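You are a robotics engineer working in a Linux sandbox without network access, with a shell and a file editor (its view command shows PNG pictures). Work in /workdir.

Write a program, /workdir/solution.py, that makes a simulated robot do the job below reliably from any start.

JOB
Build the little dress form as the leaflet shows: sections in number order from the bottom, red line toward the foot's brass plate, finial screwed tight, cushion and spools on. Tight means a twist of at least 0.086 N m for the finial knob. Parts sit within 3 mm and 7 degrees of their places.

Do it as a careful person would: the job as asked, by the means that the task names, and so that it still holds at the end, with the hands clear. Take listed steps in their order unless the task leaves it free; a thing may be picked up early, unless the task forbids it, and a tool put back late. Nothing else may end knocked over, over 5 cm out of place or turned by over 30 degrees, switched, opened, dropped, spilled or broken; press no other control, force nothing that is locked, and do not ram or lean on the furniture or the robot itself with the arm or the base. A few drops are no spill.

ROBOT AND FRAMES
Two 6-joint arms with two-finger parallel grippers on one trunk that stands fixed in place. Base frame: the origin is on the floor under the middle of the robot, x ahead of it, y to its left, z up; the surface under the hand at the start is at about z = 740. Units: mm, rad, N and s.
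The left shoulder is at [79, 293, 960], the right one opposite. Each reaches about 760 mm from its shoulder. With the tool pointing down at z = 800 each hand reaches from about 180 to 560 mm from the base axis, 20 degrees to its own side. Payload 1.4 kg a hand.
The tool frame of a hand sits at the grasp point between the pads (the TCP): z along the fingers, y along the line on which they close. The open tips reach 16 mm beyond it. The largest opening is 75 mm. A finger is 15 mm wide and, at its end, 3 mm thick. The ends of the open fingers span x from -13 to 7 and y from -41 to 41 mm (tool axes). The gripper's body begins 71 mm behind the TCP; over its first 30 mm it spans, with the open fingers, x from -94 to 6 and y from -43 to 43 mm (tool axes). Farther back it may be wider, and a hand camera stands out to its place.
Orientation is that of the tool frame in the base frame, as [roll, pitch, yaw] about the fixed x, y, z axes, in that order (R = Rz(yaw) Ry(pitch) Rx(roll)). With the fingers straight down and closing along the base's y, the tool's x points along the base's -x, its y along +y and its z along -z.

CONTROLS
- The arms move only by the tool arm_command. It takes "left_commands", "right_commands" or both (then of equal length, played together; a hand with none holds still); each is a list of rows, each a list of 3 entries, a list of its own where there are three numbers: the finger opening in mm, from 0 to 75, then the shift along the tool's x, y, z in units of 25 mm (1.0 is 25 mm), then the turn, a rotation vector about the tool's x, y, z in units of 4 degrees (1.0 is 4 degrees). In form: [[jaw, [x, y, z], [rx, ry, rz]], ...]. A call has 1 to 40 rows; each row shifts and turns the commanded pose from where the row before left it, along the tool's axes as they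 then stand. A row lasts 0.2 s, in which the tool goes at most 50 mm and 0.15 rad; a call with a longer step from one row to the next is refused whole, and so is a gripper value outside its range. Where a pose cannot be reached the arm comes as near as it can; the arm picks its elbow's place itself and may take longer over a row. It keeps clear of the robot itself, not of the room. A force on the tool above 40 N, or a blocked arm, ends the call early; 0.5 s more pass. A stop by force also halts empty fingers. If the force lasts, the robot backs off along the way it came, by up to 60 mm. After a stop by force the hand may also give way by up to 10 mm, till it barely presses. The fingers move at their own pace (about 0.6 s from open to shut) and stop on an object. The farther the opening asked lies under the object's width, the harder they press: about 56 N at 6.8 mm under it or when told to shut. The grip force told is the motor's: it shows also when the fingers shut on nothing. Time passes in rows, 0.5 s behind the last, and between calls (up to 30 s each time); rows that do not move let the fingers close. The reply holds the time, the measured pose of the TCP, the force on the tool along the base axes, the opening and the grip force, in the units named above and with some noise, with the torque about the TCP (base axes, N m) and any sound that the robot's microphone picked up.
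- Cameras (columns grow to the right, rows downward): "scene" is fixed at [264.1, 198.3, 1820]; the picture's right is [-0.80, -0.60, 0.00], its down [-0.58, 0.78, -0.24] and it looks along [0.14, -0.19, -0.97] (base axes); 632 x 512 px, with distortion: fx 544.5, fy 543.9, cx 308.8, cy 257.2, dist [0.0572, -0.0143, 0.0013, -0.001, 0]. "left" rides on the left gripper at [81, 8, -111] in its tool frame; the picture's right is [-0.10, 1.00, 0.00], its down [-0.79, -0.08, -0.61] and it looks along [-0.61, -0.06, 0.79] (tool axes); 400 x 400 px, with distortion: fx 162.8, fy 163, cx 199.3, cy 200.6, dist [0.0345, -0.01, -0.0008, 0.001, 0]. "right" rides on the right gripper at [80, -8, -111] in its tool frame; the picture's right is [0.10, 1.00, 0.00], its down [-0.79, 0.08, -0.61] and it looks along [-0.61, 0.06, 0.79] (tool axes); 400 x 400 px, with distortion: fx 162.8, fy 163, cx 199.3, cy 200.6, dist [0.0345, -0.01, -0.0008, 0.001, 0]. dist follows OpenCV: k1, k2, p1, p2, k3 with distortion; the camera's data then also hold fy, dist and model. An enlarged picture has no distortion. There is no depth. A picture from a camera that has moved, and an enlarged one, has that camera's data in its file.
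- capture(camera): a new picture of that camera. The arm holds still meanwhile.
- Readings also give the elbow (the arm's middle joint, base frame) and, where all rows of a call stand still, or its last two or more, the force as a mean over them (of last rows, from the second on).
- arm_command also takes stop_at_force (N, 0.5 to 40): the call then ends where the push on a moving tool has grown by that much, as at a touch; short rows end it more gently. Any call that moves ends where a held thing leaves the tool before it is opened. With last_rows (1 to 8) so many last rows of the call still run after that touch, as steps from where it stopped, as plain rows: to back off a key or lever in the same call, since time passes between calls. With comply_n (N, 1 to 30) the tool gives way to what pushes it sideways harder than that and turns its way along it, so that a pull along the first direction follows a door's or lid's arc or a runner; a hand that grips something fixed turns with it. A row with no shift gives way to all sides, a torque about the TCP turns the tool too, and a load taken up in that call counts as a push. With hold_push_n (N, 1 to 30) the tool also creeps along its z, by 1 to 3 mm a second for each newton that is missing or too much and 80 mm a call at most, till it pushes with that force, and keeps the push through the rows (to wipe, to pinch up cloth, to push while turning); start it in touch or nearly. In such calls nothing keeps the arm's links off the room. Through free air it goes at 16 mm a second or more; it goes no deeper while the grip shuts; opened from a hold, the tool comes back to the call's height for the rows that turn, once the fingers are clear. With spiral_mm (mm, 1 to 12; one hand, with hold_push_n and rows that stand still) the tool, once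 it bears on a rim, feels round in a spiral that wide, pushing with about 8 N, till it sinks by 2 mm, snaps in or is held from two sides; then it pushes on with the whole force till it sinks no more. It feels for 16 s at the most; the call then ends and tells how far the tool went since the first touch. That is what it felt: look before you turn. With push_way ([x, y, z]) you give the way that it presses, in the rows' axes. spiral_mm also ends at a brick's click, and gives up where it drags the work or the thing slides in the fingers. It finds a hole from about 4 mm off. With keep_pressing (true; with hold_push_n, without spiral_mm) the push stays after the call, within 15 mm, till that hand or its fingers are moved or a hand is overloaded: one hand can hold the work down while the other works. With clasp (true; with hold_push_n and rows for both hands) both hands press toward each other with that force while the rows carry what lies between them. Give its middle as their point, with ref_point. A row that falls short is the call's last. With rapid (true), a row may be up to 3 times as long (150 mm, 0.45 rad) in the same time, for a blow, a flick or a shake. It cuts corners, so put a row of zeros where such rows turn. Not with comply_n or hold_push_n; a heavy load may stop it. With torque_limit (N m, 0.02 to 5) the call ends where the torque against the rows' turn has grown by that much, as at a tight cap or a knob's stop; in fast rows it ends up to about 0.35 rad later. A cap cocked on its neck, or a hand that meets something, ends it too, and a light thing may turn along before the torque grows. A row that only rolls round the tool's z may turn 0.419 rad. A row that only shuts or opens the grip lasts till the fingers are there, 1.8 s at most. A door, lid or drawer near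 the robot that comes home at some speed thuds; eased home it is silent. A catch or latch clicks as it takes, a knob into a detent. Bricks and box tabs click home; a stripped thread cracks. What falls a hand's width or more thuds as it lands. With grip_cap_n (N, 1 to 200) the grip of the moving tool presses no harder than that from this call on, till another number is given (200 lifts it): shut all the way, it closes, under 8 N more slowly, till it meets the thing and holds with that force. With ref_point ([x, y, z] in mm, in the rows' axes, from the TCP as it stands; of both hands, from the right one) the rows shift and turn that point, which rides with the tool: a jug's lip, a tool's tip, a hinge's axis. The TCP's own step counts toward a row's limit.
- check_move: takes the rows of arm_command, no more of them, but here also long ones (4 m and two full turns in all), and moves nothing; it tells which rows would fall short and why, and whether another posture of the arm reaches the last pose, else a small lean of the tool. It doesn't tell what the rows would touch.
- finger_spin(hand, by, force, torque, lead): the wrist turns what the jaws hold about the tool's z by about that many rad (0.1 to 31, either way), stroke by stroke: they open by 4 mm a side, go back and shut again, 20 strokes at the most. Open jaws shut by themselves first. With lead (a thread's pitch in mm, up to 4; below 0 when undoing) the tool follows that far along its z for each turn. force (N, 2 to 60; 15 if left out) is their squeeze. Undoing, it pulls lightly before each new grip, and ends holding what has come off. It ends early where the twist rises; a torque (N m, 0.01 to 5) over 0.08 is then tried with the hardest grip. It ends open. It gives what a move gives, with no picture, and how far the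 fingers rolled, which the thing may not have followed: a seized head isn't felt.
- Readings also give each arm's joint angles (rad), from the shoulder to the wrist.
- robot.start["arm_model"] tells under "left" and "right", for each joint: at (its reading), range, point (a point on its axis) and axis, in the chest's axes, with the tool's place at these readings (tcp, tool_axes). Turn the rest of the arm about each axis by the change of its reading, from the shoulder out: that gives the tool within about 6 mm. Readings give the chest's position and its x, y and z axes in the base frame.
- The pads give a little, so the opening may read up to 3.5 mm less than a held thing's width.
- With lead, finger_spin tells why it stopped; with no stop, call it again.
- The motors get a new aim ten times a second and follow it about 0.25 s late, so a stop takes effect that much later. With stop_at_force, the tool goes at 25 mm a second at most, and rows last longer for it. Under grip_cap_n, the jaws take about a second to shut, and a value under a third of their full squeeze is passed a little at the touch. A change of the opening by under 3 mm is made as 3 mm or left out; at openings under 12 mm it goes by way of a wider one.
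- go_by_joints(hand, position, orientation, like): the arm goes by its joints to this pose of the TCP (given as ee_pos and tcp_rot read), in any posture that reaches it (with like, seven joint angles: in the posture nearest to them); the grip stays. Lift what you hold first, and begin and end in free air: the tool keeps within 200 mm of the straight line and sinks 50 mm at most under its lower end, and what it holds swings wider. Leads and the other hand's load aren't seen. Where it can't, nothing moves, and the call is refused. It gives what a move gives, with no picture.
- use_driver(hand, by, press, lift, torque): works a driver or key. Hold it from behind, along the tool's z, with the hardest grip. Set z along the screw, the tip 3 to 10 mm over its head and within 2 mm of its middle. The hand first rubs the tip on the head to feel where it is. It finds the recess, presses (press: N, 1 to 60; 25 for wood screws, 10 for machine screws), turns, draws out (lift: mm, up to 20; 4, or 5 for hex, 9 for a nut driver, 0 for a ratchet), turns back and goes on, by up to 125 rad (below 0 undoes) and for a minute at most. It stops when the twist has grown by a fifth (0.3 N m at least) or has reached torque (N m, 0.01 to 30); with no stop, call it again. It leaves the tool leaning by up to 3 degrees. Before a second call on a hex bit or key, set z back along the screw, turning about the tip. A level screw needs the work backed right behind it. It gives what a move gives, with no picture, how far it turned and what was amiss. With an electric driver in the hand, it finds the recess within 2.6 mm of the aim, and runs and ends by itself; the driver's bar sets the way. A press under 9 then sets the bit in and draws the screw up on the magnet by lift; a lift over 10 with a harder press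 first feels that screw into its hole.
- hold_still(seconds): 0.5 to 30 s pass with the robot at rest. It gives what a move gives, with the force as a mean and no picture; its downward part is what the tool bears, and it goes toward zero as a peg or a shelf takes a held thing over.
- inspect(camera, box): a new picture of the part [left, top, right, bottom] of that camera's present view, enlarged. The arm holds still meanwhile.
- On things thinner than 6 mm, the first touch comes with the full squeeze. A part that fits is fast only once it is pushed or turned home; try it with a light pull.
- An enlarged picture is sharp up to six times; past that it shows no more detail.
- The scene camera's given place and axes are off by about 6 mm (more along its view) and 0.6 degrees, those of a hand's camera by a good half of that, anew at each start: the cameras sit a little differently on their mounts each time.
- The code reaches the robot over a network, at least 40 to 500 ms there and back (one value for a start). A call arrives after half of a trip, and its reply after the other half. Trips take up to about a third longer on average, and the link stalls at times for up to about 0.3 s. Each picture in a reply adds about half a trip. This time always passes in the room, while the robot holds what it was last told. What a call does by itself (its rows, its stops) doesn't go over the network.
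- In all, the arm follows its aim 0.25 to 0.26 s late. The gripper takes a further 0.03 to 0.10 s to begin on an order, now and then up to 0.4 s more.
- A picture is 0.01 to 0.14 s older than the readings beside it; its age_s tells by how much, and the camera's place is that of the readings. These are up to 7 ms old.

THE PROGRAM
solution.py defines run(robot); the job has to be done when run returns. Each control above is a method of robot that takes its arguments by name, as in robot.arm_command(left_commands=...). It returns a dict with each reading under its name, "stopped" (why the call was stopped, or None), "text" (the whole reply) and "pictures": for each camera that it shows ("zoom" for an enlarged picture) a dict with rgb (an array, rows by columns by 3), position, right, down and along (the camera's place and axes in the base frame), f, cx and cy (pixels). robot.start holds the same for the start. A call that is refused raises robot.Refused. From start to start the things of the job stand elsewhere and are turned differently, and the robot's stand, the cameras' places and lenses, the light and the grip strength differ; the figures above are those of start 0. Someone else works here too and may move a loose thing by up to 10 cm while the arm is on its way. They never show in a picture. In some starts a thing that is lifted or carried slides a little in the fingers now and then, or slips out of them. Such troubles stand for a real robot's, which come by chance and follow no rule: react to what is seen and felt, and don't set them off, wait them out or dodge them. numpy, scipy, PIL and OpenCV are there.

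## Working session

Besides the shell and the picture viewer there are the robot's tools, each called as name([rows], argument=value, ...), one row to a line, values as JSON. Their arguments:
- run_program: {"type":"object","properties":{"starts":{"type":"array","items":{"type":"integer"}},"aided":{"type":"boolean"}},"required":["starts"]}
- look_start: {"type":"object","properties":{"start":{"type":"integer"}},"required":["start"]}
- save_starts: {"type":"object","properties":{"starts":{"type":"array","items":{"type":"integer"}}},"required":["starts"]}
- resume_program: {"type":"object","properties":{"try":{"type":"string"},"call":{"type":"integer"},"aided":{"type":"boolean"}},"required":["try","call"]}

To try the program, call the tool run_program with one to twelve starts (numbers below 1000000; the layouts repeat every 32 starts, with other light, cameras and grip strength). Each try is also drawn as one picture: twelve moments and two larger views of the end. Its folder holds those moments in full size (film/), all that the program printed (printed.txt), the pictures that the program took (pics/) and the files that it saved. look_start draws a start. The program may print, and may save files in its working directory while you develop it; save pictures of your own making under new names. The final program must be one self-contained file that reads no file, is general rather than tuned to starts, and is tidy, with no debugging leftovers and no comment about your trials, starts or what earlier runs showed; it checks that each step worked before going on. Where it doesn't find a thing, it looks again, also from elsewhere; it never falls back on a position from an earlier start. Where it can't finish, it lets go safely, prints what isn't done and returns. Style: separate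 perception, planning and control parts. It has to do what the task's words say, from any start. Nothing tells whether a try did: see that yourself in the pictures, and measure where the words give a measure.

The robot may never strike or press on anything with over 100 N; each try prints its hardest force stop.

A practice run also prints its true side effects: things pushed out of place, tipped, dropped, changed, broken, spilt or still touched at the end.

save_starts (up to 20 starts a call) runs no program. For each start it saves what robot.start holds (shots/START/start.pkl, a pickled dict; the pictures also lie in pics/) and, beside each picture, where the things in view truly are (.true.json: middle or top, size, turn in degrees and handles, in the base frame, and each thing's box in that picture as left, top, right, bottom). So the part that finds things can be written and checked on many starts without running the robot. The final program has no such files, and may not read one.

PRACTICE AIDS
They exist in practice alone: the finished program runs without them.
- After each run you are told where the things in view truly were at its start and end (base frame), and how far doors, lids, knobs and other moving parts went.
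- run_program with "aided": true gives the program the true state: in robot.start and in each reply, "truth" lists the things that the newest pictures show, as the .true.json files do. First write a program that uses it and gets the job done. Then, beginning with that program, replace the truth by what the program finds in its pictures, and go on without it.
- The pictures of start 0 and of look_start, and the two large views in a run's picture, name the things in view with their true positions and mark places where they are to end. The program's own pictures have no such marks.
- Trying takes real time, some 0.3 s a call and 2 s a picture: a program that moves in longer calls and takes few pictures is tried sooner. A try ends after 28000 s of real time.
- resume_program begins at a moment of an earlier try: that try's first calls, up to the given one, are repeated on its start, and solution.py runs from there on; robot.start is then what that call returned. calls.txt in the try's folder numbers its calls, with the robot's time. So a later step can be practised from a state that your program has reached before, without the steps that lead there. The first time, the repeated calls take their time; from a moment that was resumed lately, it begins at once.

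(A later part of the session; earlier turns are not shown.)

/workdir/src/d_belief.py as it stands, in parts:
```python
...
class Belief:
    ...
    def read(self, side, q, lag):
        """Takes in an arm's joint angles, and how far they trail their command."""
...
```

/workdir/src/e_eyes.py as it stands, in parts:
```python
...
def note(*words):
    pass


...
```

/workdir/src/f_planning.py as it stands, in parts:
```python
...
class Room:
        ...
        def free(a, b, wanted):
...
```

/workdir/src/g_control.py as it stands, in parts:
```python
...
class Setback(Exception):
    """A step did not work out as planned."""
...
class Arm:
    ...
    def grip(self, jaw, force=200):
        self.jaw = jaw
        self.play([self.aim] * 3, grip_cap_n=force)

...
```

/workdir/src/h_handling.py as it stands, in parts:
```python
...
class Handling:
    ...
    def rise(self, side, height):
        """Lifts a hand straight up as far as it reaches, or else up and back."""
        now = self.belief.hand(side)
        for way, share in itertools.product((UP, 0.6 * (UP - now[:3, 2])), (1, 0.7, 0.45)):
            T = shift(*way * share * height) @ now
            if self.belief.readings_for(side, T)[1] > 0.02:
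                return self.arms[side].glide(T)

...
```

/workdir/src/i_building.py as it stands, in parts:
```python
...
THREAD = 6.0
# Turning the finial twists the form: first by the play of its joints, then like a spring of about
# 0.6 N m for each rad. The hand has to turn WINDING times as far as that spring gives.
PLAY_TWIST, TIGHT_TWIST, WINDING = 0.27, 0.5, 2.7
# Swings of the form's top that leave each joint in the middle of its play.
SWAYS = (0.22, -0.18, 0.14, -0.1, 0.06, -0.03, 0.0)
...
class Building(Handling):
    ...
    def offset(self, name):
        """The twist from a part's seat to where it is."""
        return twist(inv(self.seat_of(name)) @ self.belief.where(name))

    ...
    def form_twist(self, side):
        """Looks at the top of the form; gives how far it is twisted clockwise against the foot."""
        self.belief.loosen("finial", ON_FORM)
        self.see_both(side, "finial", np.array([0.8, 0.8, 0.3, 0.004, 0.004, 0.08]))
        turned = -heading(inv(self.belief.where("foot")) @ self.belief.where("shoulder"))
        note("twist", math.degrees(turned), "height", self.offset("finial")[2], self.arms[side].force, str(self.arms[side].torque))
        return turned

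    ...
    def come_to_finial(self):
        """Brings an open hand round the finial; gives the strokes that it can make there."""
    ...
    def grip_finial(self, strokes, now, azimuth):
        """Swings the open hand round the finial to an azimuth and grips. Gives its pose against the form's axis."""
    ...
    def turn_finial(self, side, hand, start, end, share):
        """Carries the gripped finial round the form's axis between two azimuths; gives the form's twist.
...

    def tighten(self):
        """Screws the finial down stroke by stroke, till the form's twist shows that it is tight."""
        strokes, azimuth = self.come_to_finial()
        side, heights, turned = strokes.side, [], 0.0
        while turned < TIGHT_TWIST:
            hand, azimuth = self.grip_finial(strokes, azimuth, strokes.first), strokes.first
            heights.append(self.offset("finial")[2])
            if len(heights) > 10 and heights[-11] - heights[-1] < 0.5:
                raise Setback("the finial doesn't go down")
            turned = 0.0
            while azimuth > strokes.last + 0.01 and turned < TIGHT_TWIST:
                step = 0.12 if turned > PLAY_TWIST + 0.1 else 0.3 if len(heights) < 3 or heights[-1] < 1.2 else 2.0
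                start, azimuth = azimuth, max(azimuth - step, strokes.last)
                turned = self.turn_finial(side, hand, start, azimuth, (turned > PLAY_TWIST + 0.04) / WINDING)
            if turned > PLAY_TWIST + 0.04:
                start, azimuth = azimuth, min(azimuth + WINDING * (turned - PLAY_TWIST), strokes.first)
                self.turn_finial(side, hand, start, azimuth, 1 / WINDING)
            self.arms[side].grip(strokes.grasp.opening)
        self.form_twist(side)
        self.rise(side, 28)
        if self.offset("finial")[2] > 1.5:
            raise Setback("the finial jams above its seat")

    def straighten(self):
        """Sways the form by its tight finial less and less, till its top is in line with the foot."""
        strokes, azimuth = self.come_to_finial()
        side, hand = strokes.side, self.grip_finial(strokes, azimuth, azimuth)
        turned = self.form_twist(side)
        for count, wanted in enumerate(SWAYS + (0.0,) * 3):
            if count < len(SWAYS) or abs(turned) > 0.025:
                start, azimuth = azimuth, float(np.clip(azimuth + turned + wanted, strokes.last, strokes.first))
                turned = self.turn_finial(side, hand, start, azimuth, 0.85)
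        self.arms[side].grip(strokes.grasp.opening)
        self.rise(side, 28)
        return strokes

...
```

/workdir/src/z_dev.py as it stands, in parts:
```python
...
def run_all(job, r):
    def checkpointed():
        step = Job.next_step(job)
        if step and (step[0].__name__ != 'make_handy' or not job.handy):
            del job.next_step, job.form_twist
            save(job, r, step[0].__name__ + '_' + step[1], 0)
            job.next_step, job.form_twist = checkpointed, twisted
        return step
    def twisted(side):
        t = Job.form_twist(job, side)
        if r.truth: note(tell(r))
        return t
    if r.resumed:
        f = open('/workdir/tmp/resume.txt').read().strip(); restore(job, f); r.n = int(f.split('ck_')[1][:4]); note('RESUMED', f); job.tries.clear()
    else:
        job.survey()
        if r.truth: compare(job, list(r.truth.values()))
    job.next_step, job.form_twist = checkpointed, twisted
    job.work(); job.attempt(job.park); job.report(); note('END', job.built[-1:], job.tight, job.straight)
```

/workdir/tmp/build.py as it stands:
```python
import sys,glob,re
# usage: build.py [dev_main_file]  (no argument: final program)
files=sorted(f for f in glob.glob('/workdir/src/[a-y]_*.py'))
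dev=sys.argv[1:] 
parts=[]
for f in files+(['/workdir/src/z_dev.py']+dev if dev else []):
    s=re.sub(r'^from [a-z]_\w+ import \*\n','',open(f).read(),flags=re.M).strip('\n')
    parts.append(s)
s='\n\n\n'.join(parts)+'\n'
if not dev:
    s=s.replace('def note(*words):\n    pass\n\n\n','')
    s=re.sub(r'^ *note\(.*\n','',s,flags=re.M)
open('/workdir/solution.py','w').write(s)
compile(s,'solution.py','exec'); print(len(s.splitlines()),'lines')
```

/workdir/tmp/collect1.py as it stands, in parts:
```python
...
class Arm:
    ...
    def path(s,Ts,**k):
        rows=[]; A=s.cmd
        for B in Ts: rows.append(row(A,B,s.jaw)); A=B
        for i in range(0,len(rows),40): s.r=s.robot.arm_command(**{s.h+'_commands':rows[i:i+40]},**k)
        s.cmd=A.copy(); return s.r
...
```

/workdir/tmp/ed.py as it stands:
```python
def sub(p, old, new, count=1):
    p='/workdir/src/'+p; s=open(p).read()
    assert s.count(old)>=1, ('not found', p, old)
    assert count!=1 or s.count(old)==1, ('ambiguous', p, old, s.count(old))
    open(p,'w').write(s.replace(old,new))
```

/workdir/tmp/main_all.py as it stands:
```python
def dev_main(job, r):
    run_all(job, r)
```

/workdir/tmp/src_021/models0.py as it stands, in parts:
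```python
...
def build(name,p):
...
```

```bash
cd /workdir; grep -v "measure" runs/023_start0/log.txt | sed -n '19,400p' | awk '{printf "%s\n",$0}' | grep -v knob | paste -d' ' - | sed -e 's/\[c[0-9]* p[0-9]* t\([0-9]*\)\]/\1/' | awk '/twist/{printf "%s ",$0; next} {sub(/^[0-9]* TRUTH/,"T"); print}' | cut -c1-215 | awk 'NR<22 || NR>58'
```

```text
T -90 . -94 -94 -94 -95 -96 -97 -99 -100 -101 -110 -117 rel -16 [[357, -17, 763], [357, -18, 1022], [358, -18, 1057]] 
1326 twist 11.05 height 5.68 [-2.1 -1.6 -2.7] [ 0.1 -0.  -0. ]  T -90 . -94 -94 -94 -95 -96 . -99 -100 -101 -110 -117 rel -16 [[357, -17, 763], [357, -18, 1022], [358, -18, 1057]] 
1330 twist 12.07 height 5.83 [2.  1.3 1.1] [-0.   0.1  0.1]  T -90 . -94 -94 -95 -97 -98 . -100 -101 -102 -111 -135 rel -33 [[357, -17, 763], [357, -17, 1022], [358, -18, 1057]] 
1332 twist 14.20 height 5.65 [0.7 0.8 0.9] [-0.  0.  0.]  T -90 . -95 -96 -97 -98 -99 . -102 -103 -104 -113 -152 rel -48 [[357, -17, 763], [356, -18, 1023], [356, -18, 1058]] 
1334 twist 15.68 height 5.70 [1.2 0.3 0.8] [-0.1  0.   0.1]  T -90 . -96 -97 -98 -100 -101 . -103 -105 -106 -115 -169 rel -63 [[357, -17, 763], [356, -18, 1023], [357, -18, 1058]] 
1337 twist 16.32 height 5.27 [-2.  -1.8 -1. ] [-0.  0.  0.]  T -90 . -96 -97 -99 -100 -101 . -103 -104 -106 -115 174 rel -80 [[357, -17, 763], [357, -17, 1022], [358, -17, 1057]] 
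1339 twist 16.34 height 5.35 [-2.6 -2.6  0.6] [0. 0. 0.]  T -90 . -96 -97 -99 -100 -101 . -103 -105 -106 -115 157 rel -97 [[357, -17, 763], [356, -17, 1022], [357, -17, 1057]] 
1341 twist 16.50 height 5.46 [-1.1 -2.8 -1.7] [0.1 0.  0. ]  T -90 . -96 -97 -99 -100 -101 . . -105 -106 -115 145 rel -109 [[357, -17, 763], [356, -17, 1022], [357, -17, 1057]] 
1347 twist 15.64 height 5.40 [-3.  -0.8 -2.2] [ 0. -0. -0.]  T -90 . -96 -97 -99 -100 -101 . -103 -104 -105 -114 146 rel -109 [[357, -17, 763], [356, -18, 1022], [357, -18, 1057]] 
1351 twist 15.42 height 5.40 [1.7 1.8 0.4] [-0.   0.1  0. ]  T -90 . -96 -97 -99 -100 -101 . -103 -105 -106 -115 128 rel -126 [[357, -17, 763], [357, -19, 1022], [357, -19, 1057]] 
1353 twist 16.07 height 5.22 [-0.2  0.9  0.3] [0.  0.1 0. ]  T -90 . -96 -97 -99 -100 -101 . -104 -105 -106 -115 111 rel -143 [[357, -17, 763], [356, -18, 1023], [357, -19, 1057]] 
1356 twist 16.06 height 5.17 [ 0.9 -0.6 -0.4] [-0.   0.   0.1]  T -90 . -96 -97 -99 -100 -101 . -104 -105 -106 -115 94 rel -160 [[357, -17, 763], [355, -18, 1022], [356, -19, 1057]] 
1358 twist 16.44 height 4.97 [-1.4 -1.6  0.6] [-0.   0.   0.1]  T -90 . -96 -98 -99 -100 -101 -102 -103 -105 -106 -115 77 rel -177 [[357, -17, 763], [356, -18, 1022], [357, -18, 1057]] 
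1360 twist 16.48 height 5.03 [-0.6 -1.9 -0.1] [-0.   0.1  0.1]  T -90 . -96 -98 -99 -100 -101 . -103 -105 -106 -115 60 rel 166 [[357, -17, 763], [356, -17, 1022], [357, -18, 1057]] 
1362 twist 16.56 height 5.12 [-0.7 -2.1  0.5] [ 0.  0. -0.]  T -90 . -96 -98 -99 -100 -101 . -103 -105 -106 -115 48 rel 154 [[357, -17, 763], [355, -17, 1022], [356, -17, 1057]] 
1368 twist 15.38 height 5.01 [-1.1 -0.8 -1. ] [-0.1 -0.  -0. ]  T -90 . -96 -97 -98 -100 -101 . -103 -104 -105 -114 49 rel 154 [[357, -17, 763], [356, -18, 1022], [357, -18, 1056]] 
1375 twist 15.76 height 5.15 [-0.1 -1.1  0.5] [0.  0.  0.1]  T -90 . -96 -98 -99 -100 -101 . -103 -105 -106 -115 -49 rel 57 [[357, -17, 763], [356, -17, 1022], [358, -16, 1056]] 
1381 twist 15.50 height 4.86 [-1.9 -0.8 -1.8] [-0.  -0.  -0.1]  T -90 . -96 -97 -98 -100 -101 . -103 -104 -105 -114 -48 rel 57 [[357, -17, 763], [356, -18, 1022], [357, -18, 1056]] 
1388 twist 16.54 height 4.71 [-1.1 -2.5  0.3] [0. 0. 0.]  T -90 . -96 -97 -99 -100 -101 . -103 -105 -106 -115 -146 rel -40 [[357, -17, 763], [357, -18, 1022], [358, -18, 1056]] 
1394 twist 15.70 height 4.58 [-3.6 -1.3 -2.9] [ 0. -0. -0.]  T -90 . -96 -97 -99 -100 -101 . -103 -104 -105 -114 -145 rel -40 [[357, -17, 763], [356, -18, 1022], [357, -19, 1056]] 
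1399 twist 15.64 height 4.62 [-0.9 -0.9 -1.9] [ 0.  0. -0.]  T -90 . -96 -97 -99 -100 -101 . -103 -104 -105 -114 -145 rel -40 [[357, -17, 763], [356, -18, 1022], [357, -19, 1056]] 
1616 twist 16.60 height 0.85 [-0.8 -1.5 -0.7] [-0.  0.  0.]  T -90 . -96 -98 -99 -100 -101 . -104 -105 -106 -115 -50 rel 56 [[357, -17, 763], [357, -16, 1022], [358, -16, 1052]] 
1618 twist 16.66 height 0.89 [-1.8 -2.4 -0.7] [0.1 0.1 0.1]  T -90 . -96 -98 -99 -100 -101 . . -105 -106 -115 -61 rel 45 [[357, -17, 763], [357, -17, 1022], [358, -17, 1052]] 
1624 twist 15.70 height 0.82 [-2.4 -1.4 -1.5] [ 0.  -0.  -0.1]  T -90 . -96 -97 -99 -100 -101 . -103 -104 -105 -114 -61 rel 44 [[357, -17, 763], [356, -17, 1022], [357, -17, 1052]] 
1628 twist 15.62 height 0.91 [2.2 0.  1.6] [0.  0.  0.1]  T -90 . -96 -97 -99 -100 -101 . -103 -105 -106 -115 -78 rel 28 [[357, -17, 763], [356, -18, 1022], [357, -18, 1052]] 
1631 twist 15.94 height 0.73 [0.6 0.4 1.3] [-0.   0.   0.1]  T -90 . -96 -97 -99 -100 -101 . -103 -105 -106 -115 -95 rel 11 [[357, -17, 763], [356, -18, 1022], [357, -18, 1053]] 
1633 twist 15.17 height 0.64 [-0.7 -2.  -3.3] [0. 0. 0.]  T -90 . -96 -97 -99 -100 -101 . -103 -104 -105 -114 -112 rel -7 [[357, -17, 763], [356, -18, 1022], [356, -18, 1052]] 
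1635 twist 16.17 height 0.44 [0.3 0.6 0.6] [ 0.  0. -0.]  T -90 . -96 -97 -99 -100 -101 -102 -103 -104 -106 -114 -129 rel -23 [[357, -17, 763], [357, -17, 1022], [358, -17, 1052]] 
1637 twist 16.41 height 0.52 [-0.9 -1.9 -1.3] [0.1 0.  0.1]  T -90 . -96 -97 -99 -100 -101 . -103 -105 -106 -115 -147 rel -41 [[357, -17, 763], [357, -17, 1022], [358, -17, 1052]] 
1639 twist 16.61 height 0.64 [-0.1 -1.2 -0.1] [0.1 0.  0.1]  T -90 . -96 -98 -99 -100 -101 . . -105 -106 -115 -158 rel -52 [[357, -17, 763], [356, -17, 1022], [356, -17, 1052]] 
1646 twist 15.63 height 0.58 [-1.4 -1.1 -1.7] [ 0.  0. -0.]  T -90 . -96 -97 -99 -100 -101 . -103 -104 -105 -114 -158 rel -53 [[357, -17, 763], [356, -18, 1022], [357, -18, 1052]] 
1649 twist 15.53 height 0.46 [ 1.8 -0.1  1. ] [0. 0. 0.]  T -90 . -96 -97 -99 -100 -101 . -103 -105 -106 -115 -175 rel -69 [[357, -17, 763], [356, -19, 1023], [357, -19, 1053]] 
1652 twist 16.11 height 0.33 [1.9 1.  0.7] [0.  0.  0.1]  T -90 . -96 -97 -99 -100 -101 . -104 -105 -106 -115 167 rel -87 [[357, -17, 763], [355, -19, 1023], [356, -19, 1053]] 
1654 twist 16.05 height 0.37 [-0.9 -0.6  0.2] [-0.  0.  0.]  T -90 . -96 -98 -99 -100 -101 . -104 -105 -106 -115 150 rel -104 [[357, -17, 763], [356, -19, 1023], [357, -19, 1053]] 
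1656 twist 16.60 height 0.16 [-0.4 -1.8  0. ] [0.  0.  0.1]  T -90 . -96 -98 -99 -100 -101 . -104 -105 -106 -115 133 rel -121 [[357, -17, 763], [357, -17, 1022], [358, -17, 1052]] 
1658 twist 16.77 height 0.26 [-1.1 -2.5 -0.9] [ 0.1 -0.   0. ]  T -90 . -96 -98 -99 -100 -101 . -104 -105 -106 -115 116 rel -138 [[357, -17, 763], [356, -17, 1022], [357, -17, 1052]] 
1660 twist 16.70 height 0.34 [-1.  -2.3 -0.2] [ 0. -0.  0.]  T -90 . -96 -98 -99 -100 -101 . . -105 -106 -115 104 rel -150 [[357, -17, 763], [356, -17, 1022], [357, -17, 1052]] 
1667 twist 15.70 height 0.33 [-1.5 -1.6 -0.5] [-0.  0.  0.]  T -90 . -96 -97 -99 -100 -101 . -103 -104 -105 -114 105 rel -150 [[357, -17, 763], [356, -18, 1022], [357, -18, 1052]] 
1670 twist 15.56 height 0.28 [2.2 0.4 0.4] [0.  0.1 0. ]  T -90 . -96 -97 -99 -100 -101 . -103 -105 -106 -115 88 rel -166 [[357, -17, 763], [356, -19, 1023], [357, -19, 1053]] 
1673 twist 15.86 height 0.25 [1.6 0.5 0.9] [-0.  0.  0.]  T -90 . -96 -98 -99 -100 -101 . -104 -105 -106 -115 70 rel 176 [[357, -17, 763], [356, -19, 1023], [357, -19, 1053]] 
1675 twist 15.94 height 0.24 [-0.2 -1.1 -0.3] [0. 0. 0.]  T -90 . -96 -98 -99 -100 -101 . -104 -105 -106 -115 53 rel 159 [[357, -17, 763], [355, -19, 1023], [356, -19, 1053]] 
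1677 twist 15.73 height -0.12 [-0.1 -0.3 -0.3] [0. 0. 0.]  T -90 . -96 -97 -99 -100 -101 . -103 -104 -105 -114 36 rel 141 [[357, -17, 763], [356, -18, 1022], [357, -18, 1052]] 
1679 twist 16.34 height 0.02 [-0.3 -0.1 -0.3] [-0. -0.  0.]  T -90 . -96 -97 -99 -100 -101 . -103 -104 -106 -114 19 rel 125 [[357, -17, 763], [357, -16, 1022], [357, -16, 1052]] 
1681 twist 16.41 height 0.15 [-0.9 -2.6  0.4] [0.1 0.  0. ]  T -90 . -96 -97 -99 -100 -101 . . -105 -106 -114 7 rel 113 [[357, -17, 763], [357, -16, 1022], [358, -16, 1052]] 
1688 twist 15.55 height 0.05 [-2.9 -1.5 -1.5] [-0. -0. -0.]  T -90 . -96 -97 -98 -100 -101 . -103 -104 -105 -114 8 rel 113 [[357, -17, 763], [356, -17, 1022], [357, -18, 1051]] 
1691 twist 15.37 height -0.08 [2.8 2.  1.9] [-0.  0.  0.]  T -90 . -96 -97 -98 -100 -101 . -103 -104 -105 -114 -9 rel 96 [[357, -17, 763], [356, -19, 1022], [357, -19, 1052]] 
1694 twist 15.99 height -0.22 [1.3 0.1 0.5] [-0.   0.1  0. ]  T -90 . -96 -97 -99 -100 -101 . -103 -105 -106 -115 -26 rel 80 [[357, -17, 763], [356, -19, 1022], [357, -20, 1052]] 
1696 twist 15.81 height -0.03 [0.8 0.8 0.7] [-0.   0.   0.1]  T -90 . -96 -97 -99 -100 -101 . -104 -105 -106 -115 -44 rel 62 [[357, -17, 763], [355, -19, 1023], [356, -19, 1052]] 
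1698 twist 16.73 height -0.36 [-0.9 -2.   0.5] [0.  0.  0.1]  T -90 . -96 -98 -99 -100 -101 . -104 -105 -106 -115 -61 rel 45 [[357, -17, 763], [356, -17, 1022], [357, -17, 1051]] 
1700 twist 21.75 height -0.35 [-0.7 -1.3 -0.9] [0.  0.  0.1]  T -90 . -98 -99 -101 -103 -104 . -108 -109 -111 -120 -78 rel 33 [[357, -17, 763], [356, -17, 1022], [357, -17, 1051]] 
1702 twist 24.45 height -0.23 [-0.8 -2.9 -1. ] [ 0.1 -0.   0.2]  T -90 . -99 -101 -102 -104 -106 . -110 -112 -114 -122 -85 rel 29 [[357, -17, 763], [356, -16, 1022], [357, -16, 1051]] 
1704 twist 25.51 height -0.16 [-2.  -3.   0.1] [ 0.1 -0.   0.1]  T -90 . -100 -101 -103 -105 -107 . -111 -113 -115 -124 -89 rel 26 [[357, -17, 763], [356, -17, 1022], [357, -17, 1051]] 
1706 twist -0.62 height -0.10 [0.6 0.8 1.3] [-0.  0. -0.]  T -90 . -91 -92 -93 -93 -93 . -91 -90 -89 -98 -62 rel 27 [[357, -17, 763], [355, -17, 1023], [356, -16, 1052]] 
1712 twist 0.21 height -0.12 [-2.5 -0.4 -0.3] [-0.1  0.  -0.1]  T -90 . -91 -92 -93 -93 -93 . -91 -90 -89 -98 -63 rel 26 [[357, -17, 763], [356, -17, 1022], [357, -17, 1051]] 
1716 twist 0.26 height 0.05 [0.2 0.5 0.1] [0. 0. 0.]  T -90 . -91 -92 -93 -93 -93 . -91 -90 -89 -98 -63 rel 26 [[357, -17, 763], [356, -17, 1022], [357, -17, 1051]] 
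1720 twist 16.18 height 0.01 [ 2.8 -0.1  0.3] [0.  0.  0.1]  T -90 . -96 -98 -99 -100 -101 . -104 -105 -106 -115 -80 rel 26 [[357, -17, 763], [356, -18, 1022], [357, -18, 1052]] 
1722 twist 28.01 height -0.10 [1.7 0.6 0.1] [-0.   0.   0.1]  T -90 . -101 -103 -105 -107 -109 . -114 -116 -118 -127 -96 rel 22 [[357, -17, 763], [355, -17, 1022], [356, -18, 1052]] 
1724 twist 31.05 height -0.34 [3.1 0.6 0.8] [0.  0.  0.2]  T -90 . -103 -105 -107 -109 -111 . -116 -119 -121 -130 -103 rel 18 [[357, -17, 763], [355, -17, 1022], [356, -17, 1052]] 
1727 twist -9.23 height -0.06 [-2.3 -1.2 -0.3] [-0. -0. -0.]  T -90 . -85 -86 -87 -87 -86 . -83 -82 -81 -90 -63 rel 18 [[357, -17, 763], [356, -16, 1022], [357, -16, 1051]] 
1730 twist -8.36 height -0.16 [-0.9 -0.7 -0.9] [ 0.1 -0.  -0. ]  T -90 . -85 -86 -87 -87 -86 . -83 -82 -81 -90 -63 rel 18 [[357, -17, 763], [356, -16, 1022], [357, -16, 1051]] 
1732 ===== finish finial 
1736 twist -8.55 height -0.18 [1.3 0.8 1. ] [-0.  0.  0.]  T -90 . -85 -86 -87 -87 -86 -85 -83 -82 -81 -90 -63 rel 18 [[357, -17, 763], [356, -16, 1022], [357, -16, 1051]] 
1738 twist -8.12 height -0.50 [2.  1.  0.8] [-0.1  0.  -0. ]  T -90 . -85 -86 -87 -87 -86 . -83 -82 -81 -90 -63 rel 18 [[357, -17, 763], [356, -16, 1022], [357, -16, 1051]] 
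1742 twist -8.18 height -0.43 [ 0.   0.2 -0.1] [ 0.  0. -0.]  T -90 . -85 -86 -87 -87 -86 -85 -83 -82 -81 -90 -63 rel 18 [[357, -17, 763], [356, -16, 1022], [357, -16, 1051]] 
1744 twist -8.11 height -0.45 [-0.9 -0.3 -0.6] [ 0. -0. -0.]  T -90 . -85 -86 -87 -87 -86 -85 -83 -82 -81 -90 -63 rel 18 [[357, -17, 763], [356, -17, 1022], [357, -16, 1051]] 
1746 twist -12.86 height -0.22 [-0.1  0.3  0. ] [ 0.   0.  -0.1]  T -90 . -84 -84 -84 -83 -82 -81 -79 -78 -77 -86 -59 rel 18 [[357, -17, 763], [355, -16, 1022], [356, -16, 1051]] 
1748 twist 10.28 height -0.30 [-1.5 -0.8  0.1] [ 0.  -0.1  0.1]  T -90 . -94 -95 -95 -95 -95 -96 -97 -98 -100 -109 -82 rel 18 [[357, -17, 763], [357, -16, 1022], [358, -16, 1051]] 
1751 twist -7.43 height -0.37 [-0.1 -0.6 -0.3] [0. 0. 0.]  T -90 . -86 -87 -87 -87 -86 -85 -84 -83 -82 -91 -64 rel 18 [[357, -17, 763], [356, -15, 1022], [357, -15, 1051]] 
1753 twist 5.23 height -0.40 [-0.3 -1.7 -0.5] [0. 0. 0.]  T -90 . -92 -93 -93 -93 -93 -94 -94 -94 -95 -103 -77 rel 18 [[357, -17, 763], [359, -16, 1022], [360, -16, 1051]] 
1755 twist -2.77 height -0.52 [1.1 2.5 2.4] [-0.1  0.  -0. ]  T -90 . -90 -91 -91 -91 -91 . -89 -88 -86 -95 -69 rel 17 [[357, -17, 763], [356, -15, 1022], [357, -15, 1051]] 
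1757 twist 1.30 height -0.45 [0.9 0.  0.6] [-0. -0.  0.]  T -90 . -91 -92 -92 -92 -92 -92 -91 -90 -91 -100 -73 rel 18 [[357, -17, 763], [358, -16, 1022], [359, -17, 1051]] 
1758 twist 0.21 height -0.45 [-0.9 -0.6 -0.1] [ 0.  -0.  -0.1]  T -90 . -91 -91 -92 -92 -92 -91 -91 -90 -90 -98 -72 rel 18 [[357, -17, 763], [357, -16, 1022], [358, -16, 1051]] 
1764 review foot [0. 0. 0. 0. 0. 0.] 
1764 review blue spool [  0.2   0.4   0.3   0.2   0.1 163.3] 
1764 review cushion [ 0.2  0.9 -0.4  0.2  0.4 14.8] 
1764 review pole [-0.1  0.3  0.5  0.3 -0.1  1.6] 
1764 review hem board [ 0.   0.1  0.2  0.   0.1 -1.4] 
1764 review section 1 [-0.   0.2  0.1  0.1  0.2 -1.8] 
1764 review section 2 [ 0.3 -0.6  0.   0.   0.1 -2.2] 
1764 review section 3 [ 0.4 -0.3  0.  -0.   0.2 -2. ] 
1764 review section 4 [ 0.2 -0.1  0.  -0.   0.1 -1.7] 
1764 review section 5 [ 0.  -0.1  0.1 -0.   0.2 -2.5] 
1764 review section 6 [ 0.1 -0.2  0.1 -0.1  0.2 -2.6] 
1764 review section 7 [ 0.   0.2 -0.3  0.1  0.3 -0.3] 
1764 review shoulder [ 0.1  0.  -0.7  0.1  0.  -0.1] 
1764 review neck [-0.2  0.7 -0.7 -0.1  0.1 58.9] 
1764 review finial [-0.1  0.4 -1.1  0.1 -0.2 76.2] 
1770 END ['finial'] True True 
1770 cpu 13.35 
```

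View /workdir/runs/023_start0/film.png

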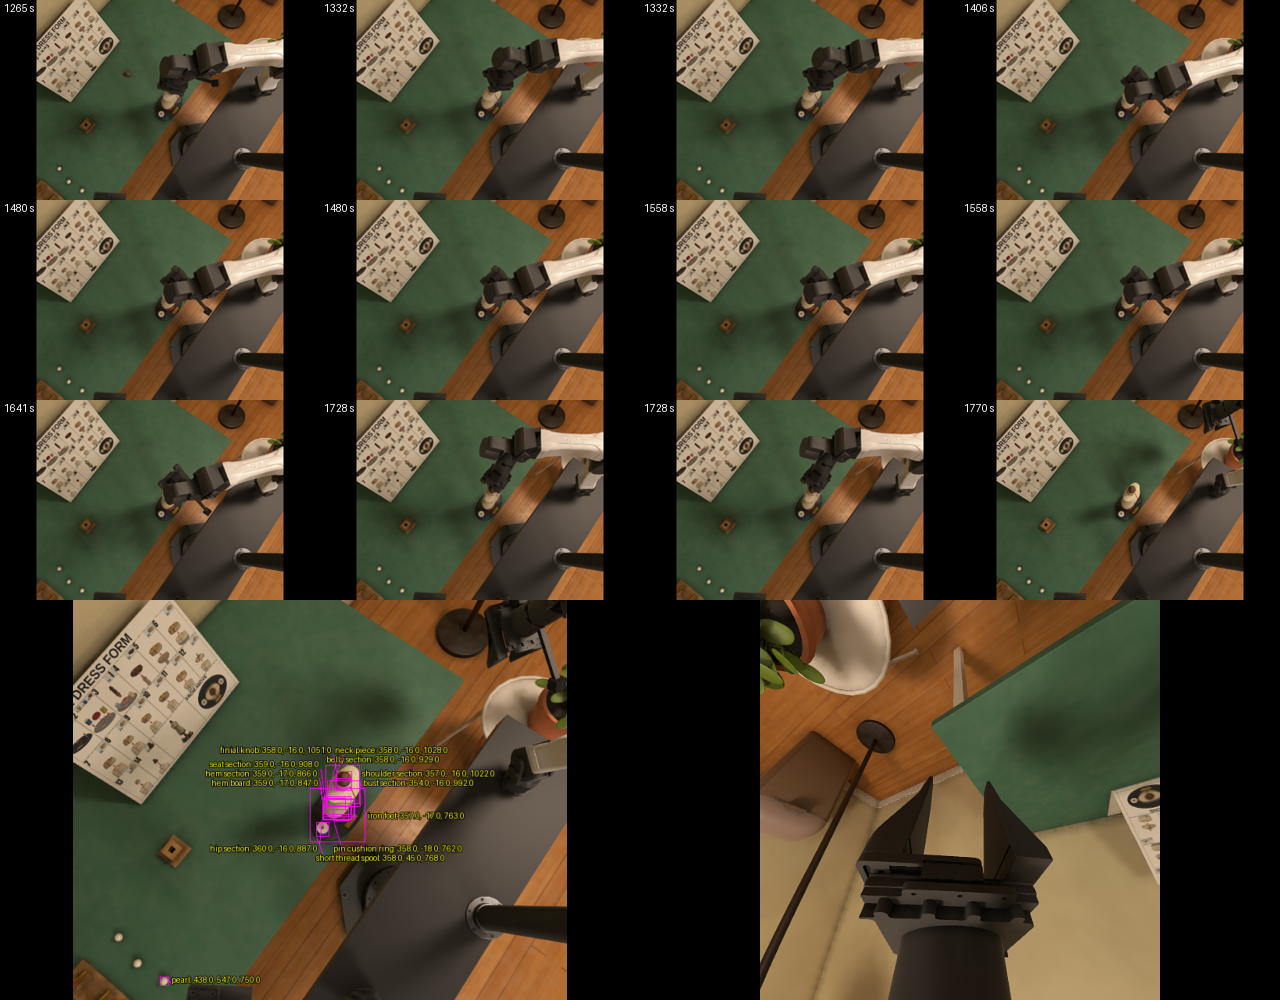

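```bash
cd /workdir; python3 - <<'E'
import sys; sys.path.insert(0,'/workdir/tmp')
from ed import sub
sub('i_building.py','''# Turning the finial twists the form: first by the play of its joints, then like a spring of about
# 0.6 N m for each rad. The hand has to turn WINDING times as far as that spring gives.
PLAY_TWIST, TIGHT_TWIST, WINDING = 0.27, 0.5, 2.7
''','''# Turning the finial twists the form: first by the play of its joints, then like a spring of about 0.6 N m a rad.
PLAY_TWIST, TIGHT_TWIST, MOST_TWIST = 0.27, 0.5, 0.57
# What the wrist must feel beyond the free running of the finial, in N m: well over the 0.086 that count as tight.
TIGHT_TORQUE = 0.12
''')
s=open('/workdir/src/i_building.py').read()
a=s.index('    def tighten(self):'); b=s.index('    def straighten(self):')
s=s[:a]+'''    def stroke(self, strokes, hand, step, running):
        """Turns the gripped finial in steps till the stroke ends or it is tight, then lets the form unwind.

        Gives the hand's azimuth and whether the finial is tight. Adds to the torques felt while it runs free.
        """
        side, azimuth, turned, tight = strokes.side, strokes.first, 0.0, False
        while azimuth > strokes.last + 0.01 and not tight:
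            loaded = turned > PLAY_TWIST + 0.04
            start, azimuth = azimuth, max(azimuth - (0.12 if loaded else step), strokes.last)
            turned = self.turn_finial(side, hand, start, azimuth, 0.4 * loaded)
            torque = self.arms[side].torque[2]
            if turned < PLAY_TWIST + 0.04:
                running.append(torque)
            tight = turned > (TIGHT_TWIST if torque - np.median(running or [0.05]) > TIGHT_TORQUE else MOST_TWIST)
        if turned > PLAY_TWIST + 0.04:
            note("LOADED", math.degrees(turned), float(torque), float(np.median(running or [0.05])), tight)
            start, azimuth = azimuth, min(azimuth + turned - PLAY_TWIST, strokes.first)
            self.turn_finial(side, hand, start, azimuth, 1.0)
        return azimuth, tight

    def tighten(self):
        """Screws the finial down stroke by stroke, with care in the first strokes and near its seat."""
        strokes, azimuth = self.come_to_finial()
        side, heights, running, tight = strokes.side, [], [], False
        while not tight:
            hand = self.grip_finial(strokes, azimuth, strokes.first)
            heights.append(self.offset("finial")[2])
            if len(heights) > 10 and heights[-11] - heights[-1] < 0.5:
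                raise Setback("the finial doesn't go down")
            step = 0.2 if heights[-1] < 0.45 else 0.45 if len(heights) < 2 or heights[-1] < 0.9 else math.pi
            azimuth, tight = self.stroke(strokes, hand, step, running)
            self.arms[side].grip(strokes.grasp.opening)
        self.form_twist(side)
        self.rise(side, 28)
        if self.offset("finial")[2] > 1.5:
            raise Setback("the finial jams above its seat")

'''+s[b:]
s=s.replace('turned = self.turn_finial(side, hand, start, azimuth, 0.85)','turned = self.turn_finial(side, hand, start, azimuth, 1.0)')
s=s.replace('''self.arms[side].force, str(self.arms[side].torque))''','''self.arms[side].force, float(self.arms[side].torque[2]))''')
open('/workdir/src/i_building.py','w').write(s)
E
python3 tmp/build.py tmp/main_all.py; cp -r src tmp/src_024
```

```text
2249 lines
```

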